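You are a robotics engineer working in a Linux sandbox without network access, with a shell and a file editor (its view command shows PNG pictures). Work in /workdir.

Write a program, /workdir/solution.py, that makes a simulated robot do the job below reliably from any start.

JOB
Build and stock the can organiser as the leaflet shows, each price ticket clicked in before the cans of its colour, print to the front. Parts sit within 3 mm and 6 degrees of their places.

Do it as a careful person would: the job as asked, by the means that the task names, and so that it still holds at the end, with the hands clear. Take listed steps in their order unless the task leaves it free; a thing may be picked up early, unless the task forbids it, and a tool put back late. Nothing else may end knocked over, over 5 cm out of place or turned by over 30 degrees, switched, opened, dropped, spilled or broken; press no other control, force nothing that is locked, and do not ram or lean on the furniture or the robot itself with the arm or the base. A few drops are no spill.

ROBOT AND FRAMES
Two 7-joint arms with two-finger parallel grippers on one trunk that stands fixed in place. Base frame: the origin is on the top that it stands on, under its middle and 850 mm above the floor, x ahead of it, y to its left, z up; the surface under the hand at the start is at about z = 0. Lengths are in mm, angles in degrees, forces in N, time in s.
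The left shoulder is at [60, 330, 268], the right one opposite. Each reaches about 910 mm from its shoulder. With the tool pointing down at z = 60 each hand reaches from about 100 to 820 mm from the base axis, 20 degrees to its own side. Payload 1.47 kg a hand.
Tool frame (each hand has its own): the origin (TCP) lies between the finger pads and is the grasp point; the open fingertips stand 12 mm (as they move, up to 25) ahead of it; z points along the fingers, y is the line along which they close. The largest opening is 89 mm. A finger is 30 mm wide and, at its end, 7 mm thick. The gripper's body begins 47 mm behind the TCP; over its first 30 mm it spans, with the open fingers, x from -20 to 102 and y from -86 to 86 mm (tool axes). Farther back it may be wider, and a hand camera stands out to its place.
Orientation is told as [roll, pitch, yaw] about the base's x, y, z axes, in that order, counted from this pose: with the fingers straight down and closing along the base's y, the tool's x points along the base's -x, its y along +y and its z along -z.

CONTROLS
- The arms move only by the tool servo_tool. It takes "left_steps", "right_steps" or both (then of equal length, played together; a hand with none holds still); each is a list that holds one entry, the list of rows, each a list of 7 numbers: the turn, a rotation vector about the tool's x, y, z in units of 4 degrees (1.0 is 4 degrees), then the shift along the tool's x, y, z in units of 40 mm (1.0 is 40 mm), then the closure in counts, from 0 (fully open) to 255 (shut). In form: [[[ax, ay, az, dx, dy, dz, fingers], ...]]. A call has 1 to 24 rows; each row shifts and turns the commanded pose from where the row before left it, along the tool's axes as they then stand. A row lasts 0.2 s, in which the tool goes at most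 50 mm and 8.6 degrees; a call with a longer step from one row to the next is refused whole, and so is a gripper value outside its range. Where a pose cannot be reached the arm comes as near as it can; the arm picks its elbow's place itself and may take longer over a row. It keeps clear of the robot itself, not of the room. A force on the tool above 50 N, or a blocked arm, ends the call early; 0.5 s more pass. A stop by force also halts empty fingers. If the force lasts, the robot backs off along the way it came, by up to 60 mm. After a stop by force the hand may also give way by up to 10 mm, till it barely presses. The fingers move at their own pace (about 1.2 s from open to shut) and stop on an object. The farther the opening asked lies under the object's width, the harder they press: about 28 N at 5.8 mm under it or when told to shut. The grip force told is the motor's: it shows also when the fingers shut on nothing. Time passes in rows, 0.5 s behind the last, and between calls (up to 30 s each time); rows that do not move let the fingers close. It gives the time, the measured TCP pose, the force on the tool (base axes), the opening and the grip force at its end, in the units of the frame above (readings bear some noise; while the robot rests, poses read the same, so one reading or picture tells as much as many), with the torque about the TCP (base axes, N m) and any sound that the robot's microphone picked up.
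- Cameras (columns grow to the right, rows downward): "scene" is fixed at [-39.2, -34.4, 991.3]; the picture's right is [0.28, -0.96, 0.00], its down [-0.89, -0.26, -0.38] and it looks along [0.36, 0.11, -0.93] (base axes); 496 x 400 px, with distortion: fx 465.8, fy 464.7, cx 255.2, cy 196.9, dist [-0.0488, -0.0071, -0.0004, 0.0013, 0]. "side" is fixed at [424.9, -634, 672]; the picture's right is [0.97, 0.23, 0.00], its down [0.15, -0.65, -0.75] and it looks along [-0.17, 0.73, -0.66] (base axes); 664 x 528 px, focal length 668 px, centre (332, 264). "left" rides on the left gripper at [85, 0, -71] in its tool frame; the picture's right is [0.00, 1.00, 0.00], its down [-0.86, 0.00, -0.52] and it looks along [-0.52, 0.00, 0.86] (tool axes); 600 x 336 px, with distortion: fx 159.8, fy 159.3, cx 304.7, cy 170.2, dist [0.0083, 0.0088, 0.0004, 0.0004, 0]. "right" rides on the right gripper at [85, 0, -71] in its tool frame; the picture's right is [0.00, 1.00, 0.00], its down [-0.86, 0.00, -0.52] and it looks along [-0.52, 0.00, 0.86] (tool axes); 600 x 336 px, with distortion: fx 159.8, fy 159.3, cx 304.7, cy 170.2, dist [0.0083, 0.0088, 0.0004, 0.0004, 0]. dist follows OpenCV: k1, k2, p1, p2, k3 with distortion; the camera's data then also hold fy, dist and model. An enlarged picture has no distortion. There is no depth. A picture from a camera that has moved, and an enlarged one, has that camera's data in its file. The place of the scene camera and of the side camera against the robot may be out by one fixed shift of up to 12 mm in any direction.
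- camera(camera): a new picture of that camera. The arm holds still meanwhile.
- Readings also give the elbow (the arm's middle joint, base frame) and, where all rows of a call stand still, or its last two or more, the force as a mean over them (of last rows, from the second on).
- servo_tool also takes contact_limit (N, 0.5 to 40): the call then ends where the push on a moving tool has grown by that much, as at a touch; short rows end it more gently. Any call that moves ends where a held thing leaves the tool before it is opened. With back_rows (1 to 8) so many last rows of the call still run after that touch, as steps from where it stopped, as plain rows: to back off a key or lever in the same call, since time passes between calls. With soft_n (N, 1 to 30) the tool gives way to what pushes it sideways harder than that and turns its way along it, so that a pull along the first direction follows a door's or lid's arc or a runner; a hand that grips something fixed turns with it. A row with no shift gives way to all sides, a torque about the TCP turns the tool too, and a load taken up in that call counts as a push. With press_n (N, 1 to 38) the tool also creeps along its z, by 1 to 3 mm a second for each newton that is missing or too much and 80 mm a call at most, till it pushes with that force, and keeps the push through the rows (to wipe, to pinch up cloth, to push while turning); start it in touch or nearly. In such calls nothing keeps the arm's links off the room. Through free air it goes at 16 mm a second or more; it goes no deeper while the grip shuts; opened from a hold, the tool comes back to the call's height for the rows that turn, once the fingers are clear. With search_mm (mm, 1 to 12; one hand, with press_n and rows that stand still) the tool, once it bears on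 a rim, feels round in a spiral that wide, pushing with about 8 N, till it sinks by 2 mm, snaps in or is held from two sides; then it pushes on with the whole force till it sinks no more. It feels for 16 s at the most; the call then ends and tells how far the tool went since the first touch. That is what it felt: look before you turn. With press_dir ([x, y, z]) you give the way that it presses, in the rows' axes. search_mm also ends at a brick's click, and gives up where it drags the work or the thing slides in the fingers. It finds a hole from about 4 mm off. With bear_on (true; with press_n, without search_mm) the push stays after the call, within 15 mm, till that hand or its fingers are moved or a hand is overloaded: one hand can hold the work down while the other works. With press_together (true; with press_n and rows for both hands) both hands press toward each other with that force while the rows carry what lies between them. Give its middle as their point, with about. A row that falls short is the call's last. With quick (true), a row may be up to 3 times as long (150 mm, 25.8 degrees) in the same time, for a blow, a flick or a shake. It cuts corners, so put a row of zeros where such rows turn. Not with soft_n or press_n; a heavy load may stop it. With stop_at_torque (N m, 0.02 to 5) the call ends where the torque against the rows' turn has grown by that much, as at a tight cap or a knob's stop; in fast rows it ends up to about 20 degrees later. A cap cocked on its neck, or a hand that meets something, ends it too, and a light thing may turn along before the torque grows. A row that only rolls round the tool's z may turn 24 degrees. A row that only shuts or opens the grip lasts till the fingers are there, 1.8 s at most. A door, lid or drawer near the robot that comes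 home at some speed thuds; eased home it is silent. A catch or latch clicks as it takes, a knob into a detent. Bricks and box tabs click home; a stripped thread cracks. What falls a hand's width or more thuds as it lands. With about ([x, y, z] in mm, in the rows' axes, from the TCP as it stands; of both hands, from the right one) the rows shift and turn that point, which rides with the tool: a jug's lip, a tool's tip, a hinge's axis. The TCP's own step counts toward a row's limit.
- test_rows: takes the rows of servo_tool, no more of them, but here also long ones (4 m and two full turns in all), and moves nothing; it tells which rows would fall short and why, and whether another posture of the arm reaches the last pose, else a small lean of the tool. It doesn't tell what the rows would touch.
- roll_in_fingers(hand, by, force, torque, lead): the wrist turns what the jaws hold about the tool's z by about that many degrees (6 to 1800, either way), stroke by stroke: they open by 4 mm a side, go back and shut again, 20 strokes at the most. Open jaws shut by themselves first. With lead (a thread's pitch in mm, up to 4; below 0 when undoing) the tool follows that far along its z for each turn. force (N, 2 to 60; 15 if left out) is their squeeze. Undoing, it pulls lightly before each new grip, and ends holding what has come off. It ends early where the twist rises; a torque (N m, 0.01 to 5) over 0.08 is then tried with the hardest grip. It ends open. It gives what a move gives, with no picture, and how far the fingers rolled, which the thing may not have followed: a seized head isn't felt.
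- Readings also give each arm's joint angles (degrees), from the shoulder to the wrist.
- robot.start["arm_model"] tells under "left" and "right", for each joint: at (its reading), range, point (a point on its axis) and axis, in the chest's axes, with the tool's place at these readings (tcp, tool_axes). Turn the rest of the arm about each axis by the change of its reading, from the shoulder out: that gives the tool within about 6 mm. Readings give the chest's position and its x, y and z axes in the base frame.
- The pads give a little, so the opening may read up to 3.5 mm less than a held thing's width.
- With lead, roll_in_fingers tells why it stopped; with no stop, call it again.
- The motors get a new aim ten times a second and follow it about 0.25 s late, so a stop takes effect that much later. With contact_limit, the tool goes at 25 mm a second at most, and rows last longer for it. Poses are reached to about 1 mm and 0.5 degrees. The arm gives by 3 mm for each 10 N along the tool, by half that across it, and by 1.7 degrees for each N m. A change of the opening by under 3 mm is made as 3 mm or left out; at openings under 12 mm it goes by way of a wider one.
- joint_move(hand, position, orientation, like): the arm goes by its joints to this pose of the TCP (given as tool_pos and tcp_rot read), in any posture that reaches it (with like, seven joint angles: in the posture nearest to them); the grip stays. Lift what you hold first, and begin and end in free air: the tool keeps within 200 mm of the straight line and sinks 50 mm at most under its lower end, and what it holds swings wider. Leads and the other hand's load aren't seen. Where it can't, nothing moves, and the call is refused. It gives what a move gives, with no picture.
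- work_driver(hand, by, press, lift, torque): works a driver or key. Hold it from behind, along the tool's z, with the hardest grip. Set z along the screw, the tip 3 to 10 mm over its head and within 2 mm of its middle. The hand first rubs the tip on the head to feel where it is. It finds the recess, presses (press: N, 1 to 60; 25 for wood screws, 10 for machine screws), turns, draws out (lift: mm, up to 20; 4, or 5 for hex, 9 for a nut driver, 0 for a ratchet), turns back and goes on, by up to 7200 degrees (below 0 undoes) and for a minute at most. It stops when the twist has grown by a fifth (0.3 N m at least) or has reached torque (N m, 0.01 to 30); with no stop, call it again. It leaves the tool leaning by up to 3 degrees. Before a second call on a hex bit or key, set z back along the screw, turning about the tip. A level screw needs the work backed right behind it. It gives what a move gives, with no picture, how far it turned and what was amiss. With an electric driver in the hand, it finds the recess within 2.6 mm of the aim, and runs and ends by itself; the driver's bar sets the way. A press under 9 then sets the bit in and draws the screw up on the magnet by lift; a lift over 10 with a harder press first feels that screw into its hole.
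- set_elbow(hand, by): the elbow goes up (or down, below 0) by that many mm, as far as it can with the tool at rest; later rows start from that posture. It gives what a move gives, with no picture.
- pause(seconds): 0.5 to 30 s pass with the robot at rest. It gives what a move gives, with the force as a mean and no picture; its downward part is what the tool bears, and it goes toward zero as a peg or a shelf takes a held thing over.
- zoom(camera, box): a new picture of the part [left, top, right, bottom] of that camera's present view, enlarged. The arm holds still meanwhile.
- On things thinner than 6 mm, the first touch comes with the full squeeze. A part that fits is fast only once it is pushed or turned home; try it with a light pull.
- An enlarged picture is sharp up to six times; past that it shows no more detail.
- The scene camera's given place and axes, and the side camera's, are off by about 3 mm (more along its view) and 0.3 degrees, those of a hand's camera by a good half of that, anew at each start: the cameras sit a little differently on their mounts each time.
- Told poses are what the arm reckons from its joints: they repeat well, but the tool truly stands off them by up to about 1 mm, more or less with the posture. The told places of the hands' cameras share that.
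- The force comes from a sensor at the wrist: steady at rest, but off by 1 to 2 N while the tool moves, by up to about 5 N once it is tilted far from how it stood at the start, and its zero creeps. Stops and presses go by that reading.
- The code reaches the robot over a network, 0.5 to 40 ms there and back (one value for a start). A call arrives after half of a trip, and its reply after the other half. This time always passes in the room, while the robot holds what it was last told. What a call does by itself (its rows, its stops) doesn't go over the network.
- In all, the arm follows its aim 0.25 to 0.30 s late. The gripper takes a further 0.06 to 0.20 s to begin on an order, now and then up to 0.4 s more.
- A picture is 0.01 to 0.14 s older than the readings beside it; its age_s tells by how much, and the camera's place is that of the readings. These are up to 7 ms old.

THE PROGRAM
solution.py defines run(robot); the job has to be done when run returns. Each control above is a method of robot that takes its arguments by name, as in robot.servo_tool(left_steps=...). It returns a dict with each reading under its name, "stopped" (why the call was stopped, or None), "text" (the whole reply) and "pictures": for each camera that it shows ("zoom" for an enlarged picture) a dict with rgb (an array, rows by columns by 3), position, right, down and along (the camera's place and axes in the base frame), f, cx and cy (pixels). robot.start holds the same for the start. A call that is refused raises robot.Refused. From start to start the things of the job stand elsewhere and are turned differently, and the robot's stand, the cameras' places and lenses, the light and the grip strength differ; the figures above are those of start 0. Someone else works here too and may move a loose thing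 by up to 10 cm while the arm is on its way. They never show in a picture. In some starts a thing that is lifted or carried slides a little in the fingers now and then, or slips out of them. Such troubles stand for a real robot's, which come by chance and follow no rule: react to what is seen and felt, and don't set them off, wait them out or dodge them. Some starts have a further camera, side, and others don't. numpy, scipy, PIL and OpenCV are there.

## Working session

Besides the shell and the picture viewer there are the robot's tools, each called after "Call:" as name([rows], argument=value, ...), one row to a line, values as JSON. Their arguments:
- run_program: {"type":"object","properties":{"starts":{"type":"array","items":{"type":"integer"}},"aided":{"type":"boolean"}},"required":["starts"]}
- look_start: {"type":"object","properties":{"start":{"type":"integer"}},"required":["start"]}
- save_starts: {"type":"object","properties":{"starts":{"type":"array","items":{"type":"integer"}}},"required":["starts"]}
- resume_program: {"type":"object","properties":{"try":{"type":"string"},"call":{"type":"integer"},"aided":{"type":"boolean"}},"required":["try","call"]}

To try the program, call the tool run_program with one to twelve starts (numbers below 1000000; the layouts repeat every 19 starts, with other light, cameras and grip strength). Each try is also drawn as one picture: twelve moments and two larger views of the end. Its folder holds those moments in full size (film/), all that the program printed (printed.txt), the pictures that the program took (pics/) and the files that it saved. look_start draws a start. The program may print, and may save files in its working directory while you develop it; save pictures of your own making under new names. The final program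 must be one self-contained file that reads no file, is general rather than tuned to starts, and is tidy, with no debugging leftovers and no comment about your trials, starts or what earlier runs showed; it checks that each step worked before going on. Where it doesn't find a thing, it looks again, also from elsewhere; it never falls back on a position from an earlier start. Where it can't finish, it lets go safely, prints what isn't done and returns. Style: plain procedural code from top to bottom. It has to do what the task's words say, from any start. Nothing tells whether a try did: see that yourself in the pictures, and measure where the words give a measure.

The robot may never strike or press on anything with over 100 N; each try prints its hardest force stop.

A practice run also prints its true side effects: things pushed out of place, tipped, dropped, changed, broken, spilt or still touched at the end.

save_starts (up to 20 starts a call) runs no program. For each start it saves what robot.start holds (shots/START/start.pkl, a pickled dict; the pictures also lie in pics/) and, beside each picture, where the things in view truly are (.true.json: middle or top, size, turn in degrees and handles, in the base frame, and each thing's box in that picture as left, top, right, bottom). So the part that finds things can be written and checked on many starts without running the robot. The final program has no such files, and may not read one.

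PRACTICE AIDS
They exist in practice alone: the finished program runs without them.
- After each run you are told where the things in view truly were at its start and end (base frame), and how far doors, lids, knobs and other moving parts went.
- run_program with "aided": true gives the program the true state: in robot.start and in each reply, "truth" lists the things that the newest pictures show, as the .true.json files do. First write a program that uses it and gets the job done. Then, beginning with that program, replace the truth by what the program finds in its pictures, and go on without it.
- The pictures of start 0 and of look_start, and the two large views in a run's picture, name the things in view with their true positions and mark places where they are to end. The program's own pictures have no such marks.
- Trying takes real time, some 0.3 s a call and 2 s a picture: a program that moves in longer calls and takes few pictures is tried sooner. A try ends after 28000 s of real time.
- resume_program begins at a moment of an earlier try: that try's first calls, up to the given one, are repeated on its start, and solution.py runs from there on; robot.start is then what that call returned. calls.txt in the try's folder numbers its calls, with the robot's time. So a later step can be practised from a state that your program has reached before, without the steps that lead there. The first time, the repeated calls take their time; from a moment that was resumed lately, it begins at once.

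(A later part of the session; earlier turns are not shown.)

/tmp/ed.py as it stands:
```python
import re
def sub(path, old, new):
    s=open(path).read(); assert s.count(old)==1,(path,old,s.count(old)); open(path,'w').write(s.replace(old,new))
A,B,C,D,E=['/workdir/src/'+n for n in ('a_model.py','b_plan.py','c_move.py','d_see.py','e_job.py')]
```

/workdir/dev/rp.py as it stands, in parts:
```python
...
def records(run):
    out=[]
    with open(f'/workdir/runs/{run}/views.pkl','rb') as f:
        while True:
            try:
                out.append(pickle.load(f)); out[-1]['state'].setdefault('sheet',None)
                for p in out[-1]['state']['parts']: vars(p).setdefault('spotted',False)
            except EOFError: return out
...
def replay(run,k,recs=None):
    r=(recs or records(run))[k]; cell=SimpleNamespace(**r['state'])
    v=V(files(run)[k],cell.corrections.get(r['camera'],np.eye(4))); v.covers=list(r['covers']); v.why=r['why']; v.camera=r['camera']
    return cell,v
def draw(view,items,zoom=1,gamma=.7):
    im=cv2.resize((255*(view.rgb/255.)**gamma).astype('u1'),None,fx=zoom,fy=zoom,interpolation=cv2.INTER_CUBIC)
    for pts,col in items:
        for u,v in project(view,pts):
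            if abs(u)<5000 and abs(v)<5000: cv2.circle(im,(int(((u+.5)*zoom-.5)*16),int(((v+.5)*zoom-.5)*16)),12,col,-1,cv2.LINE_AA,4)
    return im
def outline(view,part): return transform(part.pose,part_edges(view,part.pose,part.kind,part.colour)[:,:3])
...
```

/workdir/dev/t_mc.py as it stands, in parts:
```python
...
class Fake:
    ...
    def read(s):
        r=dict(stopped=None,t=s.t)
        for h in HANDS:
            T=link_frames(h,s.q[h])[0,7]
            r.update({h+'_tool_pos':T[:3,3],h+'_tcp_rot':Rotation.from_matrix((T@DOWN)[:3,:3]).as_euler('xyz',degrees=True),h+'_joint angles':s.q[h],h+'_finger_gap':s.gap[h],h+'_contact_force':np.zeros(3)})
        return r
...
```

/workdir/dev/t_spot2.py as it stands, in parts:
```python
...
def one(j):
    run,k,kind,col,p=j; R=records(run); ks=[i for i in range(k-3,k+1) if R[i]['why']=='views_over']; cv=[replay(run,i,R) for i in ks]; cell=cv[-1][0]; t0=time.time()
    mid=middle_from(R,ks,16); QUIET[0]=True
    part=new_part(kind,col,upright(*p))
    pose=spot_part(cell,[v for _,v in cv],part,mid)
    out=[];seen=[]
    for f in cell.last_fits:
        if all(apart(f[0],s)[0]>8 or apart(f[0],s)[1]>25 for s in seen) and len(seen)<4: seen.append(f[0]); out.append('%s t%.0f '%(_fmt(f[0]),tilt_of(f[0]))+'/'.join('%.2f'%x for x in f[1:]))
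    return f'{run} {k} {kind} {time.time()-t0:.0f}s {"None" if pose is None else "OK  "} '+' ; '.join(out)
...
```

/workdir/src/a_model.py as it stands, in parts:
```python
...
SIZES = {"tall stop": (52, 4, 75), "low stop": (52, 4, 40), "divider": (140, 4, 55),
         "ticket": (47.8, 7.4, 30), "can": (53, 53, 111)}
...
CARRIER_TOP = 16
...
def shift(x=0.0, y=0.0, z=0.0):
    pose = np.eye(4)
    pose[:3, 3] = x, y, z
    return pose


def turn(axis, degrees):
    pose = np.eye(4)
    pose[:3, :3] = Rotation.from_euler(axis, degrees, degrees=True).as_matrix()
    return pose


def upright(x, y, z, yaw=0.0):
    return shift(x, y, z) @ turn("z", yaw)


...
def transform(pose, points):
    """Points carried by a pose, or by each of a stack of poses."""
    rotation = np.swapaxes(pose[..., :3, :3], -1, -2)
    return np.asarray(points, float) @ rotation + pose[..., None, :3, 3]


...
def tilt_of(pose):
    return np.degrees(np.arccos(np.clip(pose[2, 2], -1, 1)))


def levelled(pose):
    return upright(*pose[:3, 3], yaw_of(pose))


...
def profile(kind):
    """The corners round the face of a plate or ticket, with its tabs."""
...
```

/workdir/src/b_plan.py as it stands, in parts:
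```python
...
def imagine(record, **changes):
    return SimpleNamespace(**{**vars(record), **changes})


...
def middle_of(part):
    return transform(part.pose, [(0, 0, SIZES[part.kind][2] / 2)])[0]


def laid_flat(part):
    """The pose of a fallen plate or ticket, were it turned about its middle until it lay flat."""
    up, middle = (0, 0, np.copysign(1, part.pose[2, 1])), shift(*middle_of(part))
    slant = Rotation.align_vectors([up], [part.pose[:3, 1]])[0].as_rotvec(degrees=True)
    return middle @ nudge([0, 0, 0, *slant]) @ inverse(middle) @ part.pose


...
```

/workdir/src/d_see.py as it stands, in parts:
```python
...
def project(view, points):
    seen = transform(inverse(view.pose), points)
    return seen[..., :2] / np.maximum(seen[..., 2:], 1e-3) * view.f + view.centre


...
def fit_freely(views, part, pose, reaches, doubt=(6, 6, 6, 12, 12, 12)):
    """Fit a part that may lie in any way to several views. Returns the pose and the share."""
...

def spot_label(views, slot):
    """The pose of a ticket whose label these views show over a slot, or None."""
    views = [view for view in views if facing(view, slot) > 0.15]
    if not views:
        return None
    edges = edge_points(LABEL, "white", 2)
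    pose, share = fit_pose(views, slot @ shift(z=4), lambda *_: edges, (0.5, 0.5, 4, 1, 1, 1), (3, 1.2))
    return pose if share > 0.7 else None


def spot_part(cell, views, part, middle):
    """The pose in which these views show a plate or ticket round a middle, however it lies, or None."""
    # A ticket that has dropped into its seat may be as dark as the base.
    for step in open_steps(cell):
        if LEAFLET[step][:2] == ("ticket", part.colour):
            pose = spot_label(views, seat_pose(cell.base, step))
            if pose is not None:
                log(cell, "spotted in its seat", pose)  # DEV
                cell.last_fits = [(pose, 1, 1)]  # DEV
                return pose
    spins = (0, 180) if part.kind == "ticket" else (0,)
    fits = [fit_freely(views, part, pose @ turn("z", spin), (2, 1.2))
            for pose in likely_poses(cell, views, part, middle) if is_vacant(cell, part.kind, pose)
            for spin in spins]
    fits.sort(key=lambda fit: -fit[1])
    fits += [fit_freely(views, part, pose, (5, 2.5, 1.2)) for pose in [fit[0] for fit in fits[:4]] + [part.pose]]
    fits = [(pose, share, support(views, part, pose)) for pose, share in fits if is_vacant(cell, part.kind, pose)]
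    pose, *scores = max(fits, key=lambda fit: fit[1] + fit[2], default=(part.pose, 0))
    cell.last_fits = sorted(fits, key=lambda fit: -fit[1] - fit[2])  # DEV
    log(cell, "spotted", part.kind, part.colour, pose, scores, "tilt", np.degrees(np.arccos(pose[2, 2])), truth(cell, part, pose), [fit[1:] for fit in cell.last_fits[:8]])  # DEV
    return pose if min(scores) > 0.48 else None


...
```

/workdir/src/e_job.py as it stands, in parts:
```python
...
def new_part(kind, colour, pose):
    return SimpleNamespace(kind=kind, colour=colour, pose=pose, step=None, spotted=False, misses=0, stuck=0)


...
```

```bash
cd /workdir && export OMP_NUM_THREADS=1 OPENBLAS_NUM_THREADS=1 && python3 - <<'EOF'
exec(open('/tmp/ed.py').read())
sub(D,'''def spot_label(views, slot):''','''def fit_at_rest(views, part, pose):
    """Fit a plate or ticket. One that nearly lies flat on the ground, or nearly stands, is made to do so."""
    pose, share = fit_freely(views, part, pose, (5, 2.5, 1.2))
    heights = transform(pose, profile(part.kind))[:, 2]
    ground = SIZES[part.kind][1] / 2 + CARRIER_TOP * (heights.mean() > 11)
    if np.ptp(heights) < 11 and abs(heights.mean() - ground) < 8:
        flat = laid_flat(imagine(part, pose=pose))
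        return fit_freely(views, part, shift(z=ground - flat[2, 3]) @ flat, (5, 2.5, 1.2), (6, 0.3, 6, 0, 12, 0))
    if part.kind == "ticket" and tilt_of(pose) < 14:
        return fit_freely(views, part, levelled(pose), (5, 2.5, 1.2), (6, 6, 6, 0, 0, 12))
    return pose, share


def spot_label(views, slot):''')
sub(D,'''    fits += [fit_freely(views, part, pose, (5, 2.5, 1.2)) for pose in [fit[0] for fit in fits[:4]] + [part.pose]]
''','''    fits = [fit_at_rest(views, part, pose) for pose in [fit[0] for fit in fits[:10]] + [part.pose]]
''')
EOF
(time python3 -m dev.t_spot2 '043*' '042*' '038*' '039*' > /tmp/spot_after.txt) 2>&1 | grep real; python3 - <<'EOF'
for a,b in zip(open('/tmp/spot_before.txt'),open('/tmp/spot_after.txt')):
    a=a.strip().split(' ; ');b=b.strip().split(' ; ')
    if 'OK' in a[0] or 'OK' in b[0] or float(b[0][-4:])>.35: print(a[0].replace('_start',' '),'=>',b[0].split('s ',1)[1] if ' stop' not in b[0] else b[0].split('s ',1)[1], '|', b[1] if len(b)>1 else '')
EOF
```

```text
real	6m14.337s
043 100 93 ticket 7s None <128.2 126.7 13.7|-52.7> t105 0.72/0.39 => OK   <126.2 127.0 3.7|128.7> t90 0.60/0.57 | <127.3 127.1 13.1|-51.8> t106 0.72/0.38
043 100 97 ticket 12s OK   <127.3 126.8 4.6|-52.9> t82 0.74/0.77 => OK   <126.7 126.4 3.9|126.8> t90 0.70/0.78 | <127.1 127.0 3.9|-53.3> t90 0.60/0.68
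043 100 103 ticket 12s OK   <105.6 128.5 6.0|127.0> t97 0.86/0.84 => OK   <105.6 129.1 3.8|-53.4> t90 0.72/0.83 | <105.4 128.2 3.9|126.8> t90 0.72/0.81
043 100 114 ticket 12s None <255.7 -40.4 17.2|-45.2> t82 0.54/0.37 => None <255.9 -40.7 19.7|-45.9> t90 0.46/0.39 | <307.0 -6.9 -2.3|-173.7> t0 0.49/0.36
043 100 118 ticket 12s None <255.1 -41.2 23.1|-47.0> t99 0.50/0.46 => None <255.1 -40.9 19.8|-46.7> t90 0.42/0.41 | <204.5 -0.9 26.5|173.7> t16 0.50/0.23
043 100 122 ticket 13s None <256.4 -41.9 18.0|132.5> t80 0.36/0.40 => None <255.4 -41.3 19.7|-46.3> t90 0.46/0.55 | <249.0 -66.2 24.8|-178.6> t108 0.39/0.29
043 100 130 ticket 14s OK   <255.5 -41.1 19.1|-45.3> t82 0.48/0.49 => OK   <255.2 -40.7 19.7|-45.1> t90 0.51/0.52 | <257.5 -43.7 27.7|-47.6> t108 0.42/0.35
043 101 75 ticket 10s OK   <218.0 218.6 15.2|160.7> t84 0.69/0.71 => OK   <218.0 218.6 15.2|160.7> t84 0.67/0.71 | <218.1 218.6 15.2|-19.4> t84 0.39/0.45
043 101 80 ticket 10s OK   <197.3 206.4 5.1|157.2> t92 0.74/0.72 => OK   <197.4 206.5 3.9|157.3> t90 0.65/0.68 | <197.4 206.5 3.9|-22.8> t90 0.39/0.43
043 101 85 ticket 11s OK   <200.5 154.9 4.8|-173.8> t88 0.69/0.72 => OK   <200.2 155.0 3.9|-173.5> t90 0.62/0.68 | <204.4 198.0 3.6|150.8> t21 0.09/0.04
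043 102 89 ticket 11s OK   <272.7 74.9 43.3|10.3> t90 0.66/0.64 => OK   <272.7 74.9 43.3|10.3> t90 0.66/0.64 | <272.9 74.6 43.5|178.8> t90 0.48/0.47
043 102 94 ticket 11s OK   <233.6 63.1 16.6|-164.8> t95 0.69/0.63 => OK   <233.3 63.0 17.2|-164.0> t94 0.58/0.70 | <233.7 63.0 16.5|15.1> t94 0.36/0.41
043 102 118 ticket 13s OK   <204.5 -157.4 14.8|-89.0> t10 0.66/0.56 => OK   <200.4 -156.5 16.0|-89.0> t0 0.62/0.51 | <198.8 -156.7 42.7|90.4> t169 0.42/0.41
043 102 132 ticket 14s OK   <188.8 -84.0 20.9|-89.1> t90 0.65/0.76 => OK   <188.8 -84.1 20.0|-89.2> t90 0.59/0.73 | <188.5 -84.3 19.8|89.8> t90 0.48/0.54
043 102 137 ticket 12s OK   <227.6 -174.9 20.5|-89.1> t90 0.62/0.72 => OK   <227.6 -175.0 20.0|-89.0> t90 0.59/0.68 | <227.0 -174.9 19.8|90.7> t90 0.63/0.62
043 103 93 ticket 0s OK   <242.1 322.1 20.3|-88.2> t1 1.00/1.00 => OK   <242.1 322.1 20.3|-88.2> t1 1.00/1.00 | 
043 105 81 ticket 0s OK   <231.7 212.1 18.5|-92.5> t0 1.00/1.00 => OK   <231.7 212.1 18.5|-92.5> t0 1.00/1.00 | 
043 106 36 low stop 7s OK   <272.7 110.8 17.8|86.8> t1 0.95/0.80 => OK   <272.7 110.8 17.8|86.8> t1 0.95/0.80 | <272.9 110.2 50.8|-93.0> t178 0.62/0.52
043 106 79 ticket 10s OK   <234.9 -12.9 5.5|11.3> t60 0.75/0.74 => OK   <234.9 -12.9 5.5|11.3> t60 0.75/0.74 | <242.3 -36.5 23.8|-168.6> t128 0.50/0.50
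043 106 84 ticket 10s OK   <217.3 -9.2 4.2|-3.7> t79 0.65/0.76 => OK   <217.5 -9.5 3.9|-4.5> t90 0.67/0.69 | <217.6 -9.5 3.8|175.7> t90 0.40/0.35
043 106 99 ticket 12s None <251.6 24.0 16.7|-10.7> t117 0.42/0.42 => None <252.3 24.2 18.8|-10.8> t114 0.41/0.39 | <246.4 -1.6 9.6|174.4> t90 0.42/0.35
043 106 103 ticket 13s OK   <397.3 -244.7 19.5|-69.3> t89 0.86/0.77 => OK   <397.3 -244.7 19.6|-69.4> t90 0.86/0.78 | <397.4 -244.7 19.6|110.7> t90 0.57/0.50
043 107 84 ticket 0s OK   <310.6 145.5 17.8|4.5> t1 1.00/1.00 => OK   <310.6 145.5 17.8|4.5> t1 1.00/1.00 | 
043 108 111 ticket 11s OK   <58.6 -168.9 4.9|59.3> t87 0.77/0.80 => OK   <58.6 -169.0 3.8|59.1> t90 0.64/0.72 | <200.9 64.7 16.0|-90.0> t0 0.00/0.00
043 108 117 ticket 13s OK   <341.9 -128.8 14.8|-89.4> t89 0.74/0.82 => OK   <341.8 -128.7 15.1|-90.7> t91 0.73/0.79 | <341.5 -128.6 15.0|89.7> t90 0.73/0.75
043 108 120 ticket 9s None <391.6 -140.4 -1.9|84.5> t87 0.53/0.40 => None <391.6 -140.4 -1.9|84.5> t87 0.53/0.40 | <397.2 -134.1 12.9|-98.5> t91 0.46/0.46
043 108 125 ticket 13s OK   <399.4 -132.6 5.0|-87.6> t91 0.69/0.76 => OK   <399.2 -132.8 3.9|-87.4> t90 0.70/0.77 | <398.7 -133.0 3.9|92.4> t90 0.51/0.52
043 108 130 ticket 13s OK   <467.3 -102.7 4.1|98.8> t81 0.77/0.84 => OK   <468.2 -102.7 4.0|-81.5> t90 0.77/0.82 | <467.5 -102.8 3.9|98.0> t90 0.69/0.69
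043 108 136 ticket 13s OK   <468.7 -80.6 5.4|-82.9> t94 0.75/0.85 => OK   <469.2 -80.8 4.0|-82.0> t90 0.73/0.88 | <468.5 -80.9 4.0|97.9> t90 0.69/0.76
043 108 141 ticket 12s OK   <465.1 -81.2 6.0|97.4> t93 0.75/0.86 => OK   <466.3 -81.5 4.1|-81.9> t90 0.72/0.81 | <465.2 -81.7 3.9|98.0> t90 0.70/0.75
043 108 146 ticket 12s OK   <465.3 -81.5 4.9|97.9> t90 0.75/0.87 => OK   <466.3 -81.5 4.0|-81.9> t90 0.74/0.82 | <465.4 -81.7 3.9|98.0> t90 0.69/0.78
043 108 149 ticket 10s OK   <461.7 -99.6 5.2|91.2> t83 0.52/0.54 => OK   <462.8 -100.3 3.8|-90.1> t90 0.52/0.53 | <462.2 -100.3 3.8|89.9> t90 0.46/0.42
043 108 154 ticket 13s OK   <461.2 -100.0 3.3|91.3> t81 0.84/0.87 => OK   <461.1 -99.9 3.7|89.7> t90 0.74/0.83 | <461.7 -99.9 3.7|-90.5> t90 0.70/0.72
043 108 160 ticket 12s OK   <464.4 -78.9 6.6|-90.0> t95 0.80/0.82 => OK   <464.7 -79.6 3.9|-89.7> t90 0.73/0.77 | <464.4 -79.6 3.8|90.2> t90 0.71/0.68
043 108 165 ticket 11s OK   <464.0 -78.8 6.4|-90.5> t93 0.72/0.87 => OK   <464.8 -79.7 3.9|-89.7> t90 0.75/0.84 | <464.5 -79.7 3.8|90.4> t90 0.72/0.71
043 108 171 ticket 11s OK   <343.7 113.4 19.4|-0.4> t84 0.84/0.85 => OK   <343.8 113.7 20.0|-0.5> t90 0.72/0.79 | <343.8 113.3 19.8|179.1> t90 0.63/0.86
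043 109 95 ticket 10s OK   <225.3 -172.2 20.7|94.6> t85 0.78/0.86 => OK   <225.5 -172.5 20.0|93.4> t90 0.72/0.65 | <224.7 -172.6 19.9|-86.5> t90 0.41/0.39
043 109 105 ticket 11s OK   <268.8 53.5 16.9|-91.0> t92 0.60/0.49 => None <269.5 53.0 19.6|-90.8> t90 0.49/0.47 | <266.0 52.0 29.5|89.0> t120 0.53/0.36
043 110 90 ticket 12s OK   <179.8 -271.7 0.3|-113.8> t1 0.72/0.70 => OK   <179.8 -271.7 -0.2|-113.7> t0 0.75/0.69 | <179.7 -271.8 -0.5|66.2> t0 0.72/0.52
043 111 75 ticket 0s OK   <328.9 163.5 19.8|-1.5> t1 1.00/1.00 => OK   <328.9 163.5 19.8|-1.5> t1 1.00/1.00 | 
043 112 81 ticket 12s OK   <288.1 123.8 22.8|-81.3> t95 0.84/0.86 => OK   <288.3 123.7 20.1|-81.3> t90 0.69/0.76 | <287.7 124.5 20.0|98.2> t90 0.68/0.65
043 112 92 ticket 13s OK   <198.7 178.1 4.0|88.5> t101 0.60/0.66 => OK   <197.7 178.3 3.6|89.1> t90 0.60/0.55 | <279.0 256.6 -1.2|-93.0> t62 0.54/0.32
042 380 87 ticket 0s OK   <206.0 122.3 20.2|-89.5> t0 1.00/1.00 => OK   <206.0 122.3 20.2|-89.5> t0 1.00/1.00 | 
042 381 78 ticket 13s OK   <186.0 -140.4 20.0|89.8> t82 0.78/0.86 => OK   <187.1 -140.7 19.8|-90.2> t90 0.74/0.77 | <186.2 -140.4 19.9|90.1> t90 0.73/0.78
042 382 86 ticket 13s OK   <289.9 -58.1 7.5|-19.7> t65 0.76/0.75 => OK   <289.9 -58.0 7.4|-19.5> t65 0.75/0.75 | <289.7 -58.3 6.1|160.1> t63 0.66/0.64
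042 382 94 ticket 13s OK   <290.0 -57.6 7.4|-19.6> t65 0.77/0.81 => OK   <290.0 -57.6 7.3|-19.6> t65 0.77/0.81 | <289.8 -57.9 6.7|160.3> t63 0.70/0.63
042 386 49 divider 8s OK   <445.2 489.3 18.6|-178.8> t91 0.90/0.91 => OK   <445.2 489.2 18.1|-178.7> t90 0.87/0.91 | <445.2 489.2 18.1|1.3> t90 0.87/0.91
042 386 55 divider 8s OK   <509.6 188.1 1.6|-74.7> t86 0.79/0.78 => OK   <509.5 188.1 2.0|-74.7> t90 0.74/0.70 | <488.4 265.2 2.0|-74.7> t90 0.27/0.19
038 307 64 tall stop 7s OK   <393.5 188.3 17.8|91.8> t0 0.89/0.80 => OK   <393.5 188.2 17.7|91.8> t0 0.89/0.80 | <393.5 188.2 17.7|-88.2> t0 0.89/0.80
038 313 43 low stop 6s OK   <251.3 415.6 18.1|4.2> t90 0.92/0.87 => OK   <251.3 415.6 18.0|-175.7> t90 0.88/0.87 | <251.3 415.6 18.0|4.3> t90 0.88/0.87
038 314 60 tall stop 6s OK   <382.3 271.5 17.2|87.6> t1 0.87/0.78 => OK   <382.3 271.5 17.2|87.6> t1 0.86/0.78 | <382.3 271.5 17.2|-92.4> t1 0.86/0.78
039 311 28 tall stop 6s OK   <241.7 388.7 18.6|179.5> t91 0.94/0.88 => OK   <241.6 388.6 18.1|179.3> t90 0.93/0.88 | <250.2 388.9 14.7|18.9> t80 0.33/0.35
039 311 34 tall stop 6s OK   <274.0 166.1 21.3|131.7> t90 0.95/0.87 => OK   <273.9 165.5 18.6|131.7> t90 0.64/0.69 | <273.9 165.5 18.6|-48.3> t90 0.64/0.69
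```

```bash
cd /workdir && export OMP_NUM_THREADS=1 OPENBLAS_NUM_THREADS=1 && python3 - <<'EOF'
exec(open('/tmp/ed.py').read())
sub(D,'''    heights = transform(pose, profile(part.kind))[:, 2]
    ground = SIZES[part.kind][1] / 2 + CARRIER_TOP * (heights.mean() > 11)
    if np.ptp(heights) < 11 and abs(heights.mean() - ground) < 8:
        flat = laid_flat(imagine(part, pose=pose))
        return fit_freely(views, part, shift(z=ground - flat[2, 3]) @ flat, (5, 2.5, 1.2), (6, 0.3, 6, 0, 12, 0))
''','''    if np.ptp(transform(pose, profile(part.kind))[:, 2]) < 11:
        return fit_freely(views, part, laid_flat(imagine(part, pose=pose)), (5, 2.5, 1.2), (6, 6, 6, 0, 12, 0))
''')
sub(D,"nearly lies flat on the ground, or","nearly lies flat, or")
EOF
sed -i "s/'%s t%.0f '%(_fmt(f\[0\]),tilt_of(f\[0\]))/'%s t%.0f r%.0f '%(_fmt(f[0]),tilt_of(f[0]),np.degrees(np.arcsin(f[0][2,0])))/" dev/t_spot2.py
(time python3 -m dev.t_spot2 '043*' '042*' '039*' > /tmp/spot_after2.txt) 2>&1 | grep real; python3 - <<'EOF'
for b in open('/tmp/spot_after2.txt'):
    b=b.strip().split(' ; ')
    if 'OK' in b[0] or float(b[0][-4:])>.35: print(b[0].replace('_start',' '))
EOF
```

```text
real	6m22.349s
043 100 93 ticket 8s OK   <126.7 126.1 4.9|126.9> t90 r-0 0.53/0.58
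043 100 97 ticket 14s OK   <126.6 126.2 4.6|126.9> t90 r-0 0.68/0.77
043 100 103 ticket 13s OK   <105.7 129.0 4.3|-53.3> t90 r-0 0.73/0.84
043 100 114 ticket 13s None <255.9 -40.6 19.6|-45.9> t90 r-0 0.47/0.39
043 100 118 ticket 13s None <255.1 -40.8 20.2|-46.6> t90 r-0 0.43/0.41
043 100 122 ticket 13s None <255.7 -41.5 20.6|-46.6> t90 r0 0.44/0.51
043 100 130 ticket 14s OK   <255.2 -40.7 19.5|-45.1> t90 r0 0.52/0.52
043 101 75 ticket 10s OK   <218.0 218.6 15.2|160.7> t84 r-30 0.67/0.71
043 101 80 ticket 11s OK   <197.3 206.5 4.4|157.2> t90 r0 0.67/0.71
043 101 85 ticket 12s OK   <200.3 154.9 4.7|-173.5> t90 r0 0.65/0.76
043 102 89 ticket 11s OK   <272.7 74.9 43.3|10.3> t90 r88 0.66/0.64
043 102 94 ticket 12s OK   <233.3 63.0 17.2|-164.0> t94 r-30 0.58/0.70
043 102 118 ticket 14s OK   <200.4 -156.5 16.0|-89.0> t0 r0 0.62/0.51
043 102 132 ticket 14s OK   <188.8 -83.9 21.1|-89.1> t90 r-0 0.67/0.76
043 102 137 ticket 12s OK   <227.7 -174.9 20.6|-89.0> t90 r-0 0.61/0.73
043 103 93 ticket 0s OK   <242.1 322.1 20.3|-88.2> t1 r-0 1.00/1.00
043 105 81 ticket 0s OK   <231.7 212.1 18.5|-92.5> t0 r-0 1.00/1.00
043 106 36 low stop 7s OK   <272.7 110.8 17.8|86.8> t1 r1 0.95/0.80
043 106 79 ticket 11s OK   <234.9 -12.9 5.5|11.3> t60 r-7 0.75/0.74
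043 106 84 ticket 12s OK   <217.5 -9.5 4.5|-4.4> t90 r-0 0.66/0.70
043 106 99 ticket 14s None <252.3 24.2 18.8|-10.8> t114 r-8 0.41/0.39
043 106 103 ticket 14s OK   <397.4 -244.8 19.4|-69.5> t90 r0 0.85/0.78
043 107 84 ticket 0s OK   <310.6 145.5 17.8|4.5> t1 r-0 1.00/1.00
043 108 111 ticket 12s OK   <58.6 -169.0 4.1|59.1> t90 r0 0.63/0.74
043 108 117 ticket 13s OK   <341.8 -128.7 15.1|-90.7> t91 r-27 0.73/0.79
043 108 120 ticket 9s None <391.6 -140.4 -1.9|84.5> t87 r21 0.53/0.40
043 108 125 ticket 13s OK   <399.5 -132.7 4.8|-87.4> t90 r-0 0.69/0.75
043 108 130 ticket 14s OK   <468.4 -102.6 4.7|-81.6> t90 r-0 0.76/0.78
043 108 136 ticket 14s OK   <468.7 -80.6 5.4|-82.2> t90 r0 0.75/0.88
043 108 141 ticket 13s OK   <465.0 -81.3 5.4|97.8> t90 r-0 0.73/0.85
043 108 146 ticket 13s OK   <465.1 -81.4 5.2|98.0> t90 r0 0.74/0.87
043 108 149 ticket 10s OK   <462.6 -99.4 6.0|-90.2> t90 r0 0.49/0.54
043 108 154 ticket 14s OK   <461.4 -99.7 4.6|89.8> t90 r-0 0.70/0.83
043 108 160 ticket 14s OK   <464.9 -79.1 5.8|-89.5> t90 r-0 0.76/0.82
043 108 165 ticket 13s OK   <464.3 -79.2 5.6|-89.8> t90 r0 0.76/0.88
043 108 171 ticket 13s OK   <344.1 113.0 20.5|178.3> t90 r-0 0.67/0.84
043 109 95 ticket 11s OK   <225.4 -172.1 21.4|93.8> t90 r0 0.70/0.84
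043 109 105 ticket 13s OK   <268.9 53.4 16.3|-90.9> t90 r-0 0.58/0.51
043 110 90 ticket 13s OK   <179.8 -271.7 -0.2|-113.7> t0 r0 0.75/0.69
043 111 75 ticket 0s OK   <328.9 163.5 19.8|-1.5> t1 r1 1.00/1.00
043 112 81 ticket 14s OK   <288.5 124.0 22.1|-81.6> t90 r0 0.80/0.79
043 112 92 ticket 14s OK   <197.5 178.0 2.8|88.9> t90 r-0 0.64/0.54
042 380 87 ticket 0s OK   <206.0 122.3 20.2|-89.5> t0 r-0 1.00/1.00
042 381 78 ticket 14s OK   <186.1 -140.4 20.3|90.1> t90 r0 0.75/0.78
042 382 86 ticket 13s OK   <289.9 -58.0 7.4|-19.5> t65 r-7 0.75/0.75
042 382 94 ticket 13s OK   <290.0 -57.6 7.3|-19.6> t65 r-7 0.77/0.81
042 386 49 divider 9s OK   <445.2 489.2 18.3|-178.7> t90 r-0 0.89/0.91
042 386 55 divider 10s OK   <509.5 188.1 2.1|-74.7> t90 r0 0.74/0.70
039 311 28 tall stop 7s OK   <241.7 388.6 18.3|179.3> t90 r-0 0.93/0.88
039 311 34 tall stop 7s OK   <274.0 166.1 21.7|131.7> t90 r0 0.94/0.87
```

```bash
cd /workdir && export OMP_NUM_THREADS=1 OPENBLAS_NUM_THREADS=1 && cat > /tmp/q.py <<'EOF'
from dev.rp import *
from PIL import Image
rows=[]
for run,k,pose in (('043_start109',105,upright(269.5,53,19.7,-90.8)@turn('x',90)),('043_start109',105,upright(269.5,53,19.7,-90.8)@turn('x',-90)),('043_start100',118,upright(255.1,-40.9,19.7,-46.7)@turn('x',90))):
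    R=records(run); row=[]
    for i in range(k-3,k+1):
        c,v=replay(run,i,R); p=new_part('ticket','black',pose)
        im=draw(v,[(outline(v,p)[::2],(255,0,0))],2,.7); u=(project(v,middle_of(p)[None])[0]*2).astype(int)
        im=np.pad(im,((150,150),(150,150),(0,0)))[u[1]+30:u[1]+270,u[0]+30:u[0]+270]; row.append(im if im.shape[:2]==(240,240) else np.zeros((240,240,3),'u1'))
    rows.append(np.hstack(row))
Image.fromarray(np.vstack(rows)).save('v/a.png')
EOF
python3 - < /tmp/q.py
```

```text
(no output)
```

View /workdir/v/a.png

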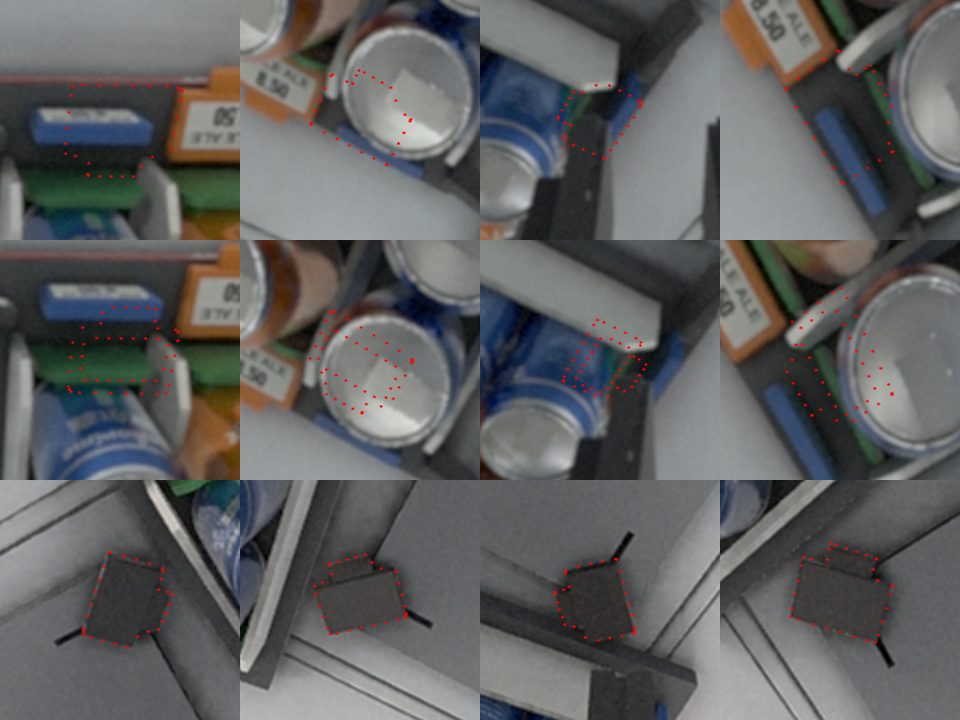

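```bash
cd /workdir && grep -n "v95 spotted" runs/043_start109/log.txt | cut -c1-20; awk '/v95 spotted/{f=1} f' runs/043_start109/log.txt | cut -c1-250 | head -50; sed -n '/^def measure_edges/,/^def fit_pose/p' src/d_see.py;  sed -n '/^def part_edges/,/^def /p' src/d_see.py
```

```text
279: 762 #530 v95 sp
 762 #530 v95 spotted ticket orange <225.3 -172.2 20.7|94.6> (0.78 0.86) tilt 84.8  ((0.78 0.86) (0.78 0.86) (0.77 0.86) (0.77 0.86) (0.76 0.86) (0.76 0.86) (0.76 0.86) (0.78 0.84))
 762 #530 v95 17 ticket orange left lean (fallen 5.2 2 47.8 11.4 24) cost 50.9  None
 786 #539 v96   seen <225.2 -171.7 20.5|94.5> 0.76 (0.56 0.10) 84.8 
 791 #541 v96   reached -2.8 (0.00 0.40 1.7)
 793 #543 v96 ~  grip 48.0 (0.20 1.1 2.9)
 794 #544 v96 ~  grip 48.0 (0.20 0.80 2.6)
 796 #547 v97   in hand (2.1 2.4) 0.89 was  now  84.7 87.1 (0.89 0.77 0.79 0.79 0.41 0.37 0.14 0.31 0.08 0.29 -0.01 0.20 0.16)
 796 #547 v97 NO DELIVERY None
 796 #547 v97   hand-over options 28 (63.3 63.3 67.0)
 796 #547 v97   meeting 0.58 <446.1 65.3 373.9|139.0> (5.3 -4.8 -9.4 110.1 58.4 94.7 18.0) (65.2 -18.1 0.84 122.5 -57.6 55.8 -63.0)
 815 #557 v97   taker (-0.32 -0.31 0.27) 
 816 #558 v97 ~  grip 8.4 (-0.60 -1.7 -0.80)
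 816 #558 v97 ~  grip 8.4 (-0.60 -1.7 -0.80)
 819 #560 v97 HANDED OVER True
 824 #562 v97 NO DELIVERY None
 824 #562 v97   hand-over options 54 (10.0 11.4 12.1)
 824 #562 v97   meeting 0.84 <410.5 1.5 430.2|157.6> (1.1 -11.4 -7.2 140.1 91.1 102.5 115.6) (10.4 -27.4 -4.9 136.9 81.3 77.2 -134.7)
 842 #571 v97   taker (-0.55 -0.18 0.04) 
 843 #572 v97 ~  grip 48.0 (-2.4 0.30 0.70)
 844 #573 v97 ~  grip 48.0 (-2.6 0.30 0.70)
 847 #575 v97 HANDED OVER True
 852 #580 v98   in hand (2.3 3.3) 0.97 was  now  99.9 101.6 (0.97 0.73 0.88 0.36 0.67 0.45 0.39 0.43 0.23 0.57 0.19 0.55 0.11)
 860 #584 v99 ~  base <334.6 101.2 18.0|-0.5> moved (0.42 0.07) 0.79
 860 #584 v99   load 
 865 #586 v99   down 8.8 0 (0.40 0.50 0.80) ()
 868 #588 v99   caught False (7.0 0.20 0.10) (0.00 0.10 0.00)
 885 #590 v99 ~STOP servo_tool stopped in row 2 (left hand): it sank and bears again, or is held from two sides; the commanded pose is now th
 885 #590 v99    pressed {'press_n': 12, 'search_mm': 4} (245.5 104.9 58.2) (0.10 0.20 0.10) ()
 886 #591 v99    pressed {'press_n': 14} (246.6 104.2 57.6) (-1.0 6.7 13.0) ()
 888 #592 v99    pressed {'press_n': 22} (249.3 104.5 55.7) (3.3 9.7 20.4) ()
 889 #593 v99    pressed {'press_n': 32} (252.3 103.6 50.5) (3.8 12.4 31.0) ()
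 892 #595 v99 ~  let go (0.70 -0.30 0.70)
 896 #599 v100   seen None 0.40 False False 
 896 #599 v100   check <0.0 0.0 0.0|0.0> 0.00 0.00
 896 #599 v100 18 ticket black left lean 0 cost 11.2  None
 901 #604 v101   seen <200.3 -157.2 16.0|-89.8> 0.95 (1.6 0.48) 0.35 
 906 #606 v101 ~  reached 0.30 (-0.10 0.30 0.00)
 907 #607 v101 ~  grip 48.0 (0.10 0.10 0.20)
 908 #608 v101 ~  grip 48.0 (0.00 -0.30 0.60)
 913 #611 v101 FORCED DROP transit 0.37 (260.2 -27.5 205.6) 10.9
 914 #612 v101 HEARD thud
 916 #614 v101 SLIPPED OUT (thud)
 916 #614 v101 LOST ticket black <200.3 -157.2 16.0|-89.8> (261.1 -27.6 190.6) (thud)
 940 #630 v105 spotted ticket black <268.8 53.5 16.9|-91.0> (0.60 0.49) tilt 92.4  ((0.60 0.49) (0.60 0.49) (0.57 0.47) (0.56 0.47) (0.54 0.48) (0.55 0.47) (0.50 0.41) (0.42 0.39))
 940 #630 v105   drag path pushing ((0 0) (-12 0) (-24 0) (-36 12)) None
 940 #630 v105   drag path pushing ((0 0) (-12 0) (-24 0) (-36 0) (-48 -12)) None
 940 #630 v105   drag path pushing ((0 0) (-12 0) (-24 0) (-36 12) (-48 24) (-60 36)) None
 940 #630 v105   drag path pushing ((0 0) (-12 12) (-12 24) (-12 36) (-24 48) (-36 60)) None
 940 #630 v105   drag path pushing ((0 0) (-12 0) (-24 0) (-36 -12) (-48 -24) (-60 -36) (-72 -48)) None
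 940 #630 v105   drag path pushing ((0 0) (-12 0) (-24 0) (-36 0) (-48 0) (-60 0) (-72 12) (-84 24)) None
def measure_edges(view, pose, edges, reach):
    """Find each edge point in the picture, up to so many mm from where the pose puts it.

    Returns the points that are in view, their normals in the picture, where they were found
    along these normals, and how distinct they are.
    """
    points = transform(pose, edges[:, :3])
    pixels = project(view, points)
    along = project(view, transform(pose, edges[:, :3] + edges[:, 3:6])) - pixels
    along /= np.linalg.norm(along, axis=1, keepdims=True) + 1e-9
    normals = along[:, ::-1] * (1, -1)
    scale = view.f / np.linalg.norm(pose[:3, 3] - view.pose[:3, 3])
    span = max(reach * scale, 2.0)
    offsets = np.arange(-np.ceil(span) - 2, np.ceil(span) + 2.1, 0.5)
    lines = pixels[:, None] + offsets[:, None] * normals[:, None]
    colours = sum(sample(view.image, lines + side * along[:, None]) for side in (-1, 0, 1)) / 3
    tint = (colours * edges[:, None, 6:]).sum(2)
    usable = np.isfinite(tint).all(1) & ~hidden(view, points)
    if not usable.any():
        return edges[:0, :3], normals[:0], offsets[:0], offsets[:0]
    tint, brightness = tint[usable], colours[usable].mean(2)
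    fall = cv2.GaussianBlur(tint[:, :-4] - tint[:, 4:], (5, 1), 1)
    offsets, rows = offsets[2:-2], np.arange(len(fall))
    best = np.argmax((fall * (1 - 0.5 * (offsets / offsets[-1]) ** 2))[:, 1:-1], 1) + 1
    before, peak, after = fall[rows, best - 1], fall[rows, best], fall[rows, best + 1]
    fine = np.clip(0.5 * (before - after) / np.minimum(before - 2 * peak + after, -1e-6), -1, 1)
    found = (pixels * normals).sum(1)[usable] + offsets[best] + 0.5 * fine
    contrast = peak / (brightness[rows, best + 2] + 0.15)
    return edges[usable, :3], normals[usable], found, np.clip((contrast - 0.04) / 0.12, 0, 1)


def edge_errors(view, pose, measured):
    points, normals, found, _ = measured
    return (project(view, transform(pose, points)) * normals).sum(1) - found


def fit_pose(views, pose, edges_of, doubt=LEVEL, reaches=(5, 2.5, 1.2)):
def part_edges(view, pose, kind, colour):
    """Edge points round a part, with its tabs if it has fallen, and round its label."""
    if kind == "can":
        return can_edges(view, pose, colour)
    width, thickness, height = SIZES[kind]
    cut = CORNER_CUTS[kind]
    corners = np.r_[rectangle(width, thickness), rectangle(width, thickness, height - cut),
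                    rectangle(width - 2 * cut, thickness, height)]
    edges = silhouette(view, pose, corners, colour, 4)
    for tab in TABS[kind] if pose[2, 2] < 0.8 else ():
        corners = np.r_[rectangle(TAB_WIDTH, 4), rectangle(TAB_WIDTH, 4, -TAB_DEPTH)] + (tab, 0, 0)
        edges = np.r_[edges, silhouette(view, pose, corners, colour, 3)]
        edges = edges[(np.abs(edges[:, 0] - tab) > TAB_WIDTH / 2 + 1) | (np.abs(edges[:, 2]) > 0.5)]
    if kind == "ticket" and facing(view, pose) > 0.15:
        return np.r_[edges, edge_points(LABEL, "white", 3)]
    return edges


def base_edges(view, pose, slots):
```

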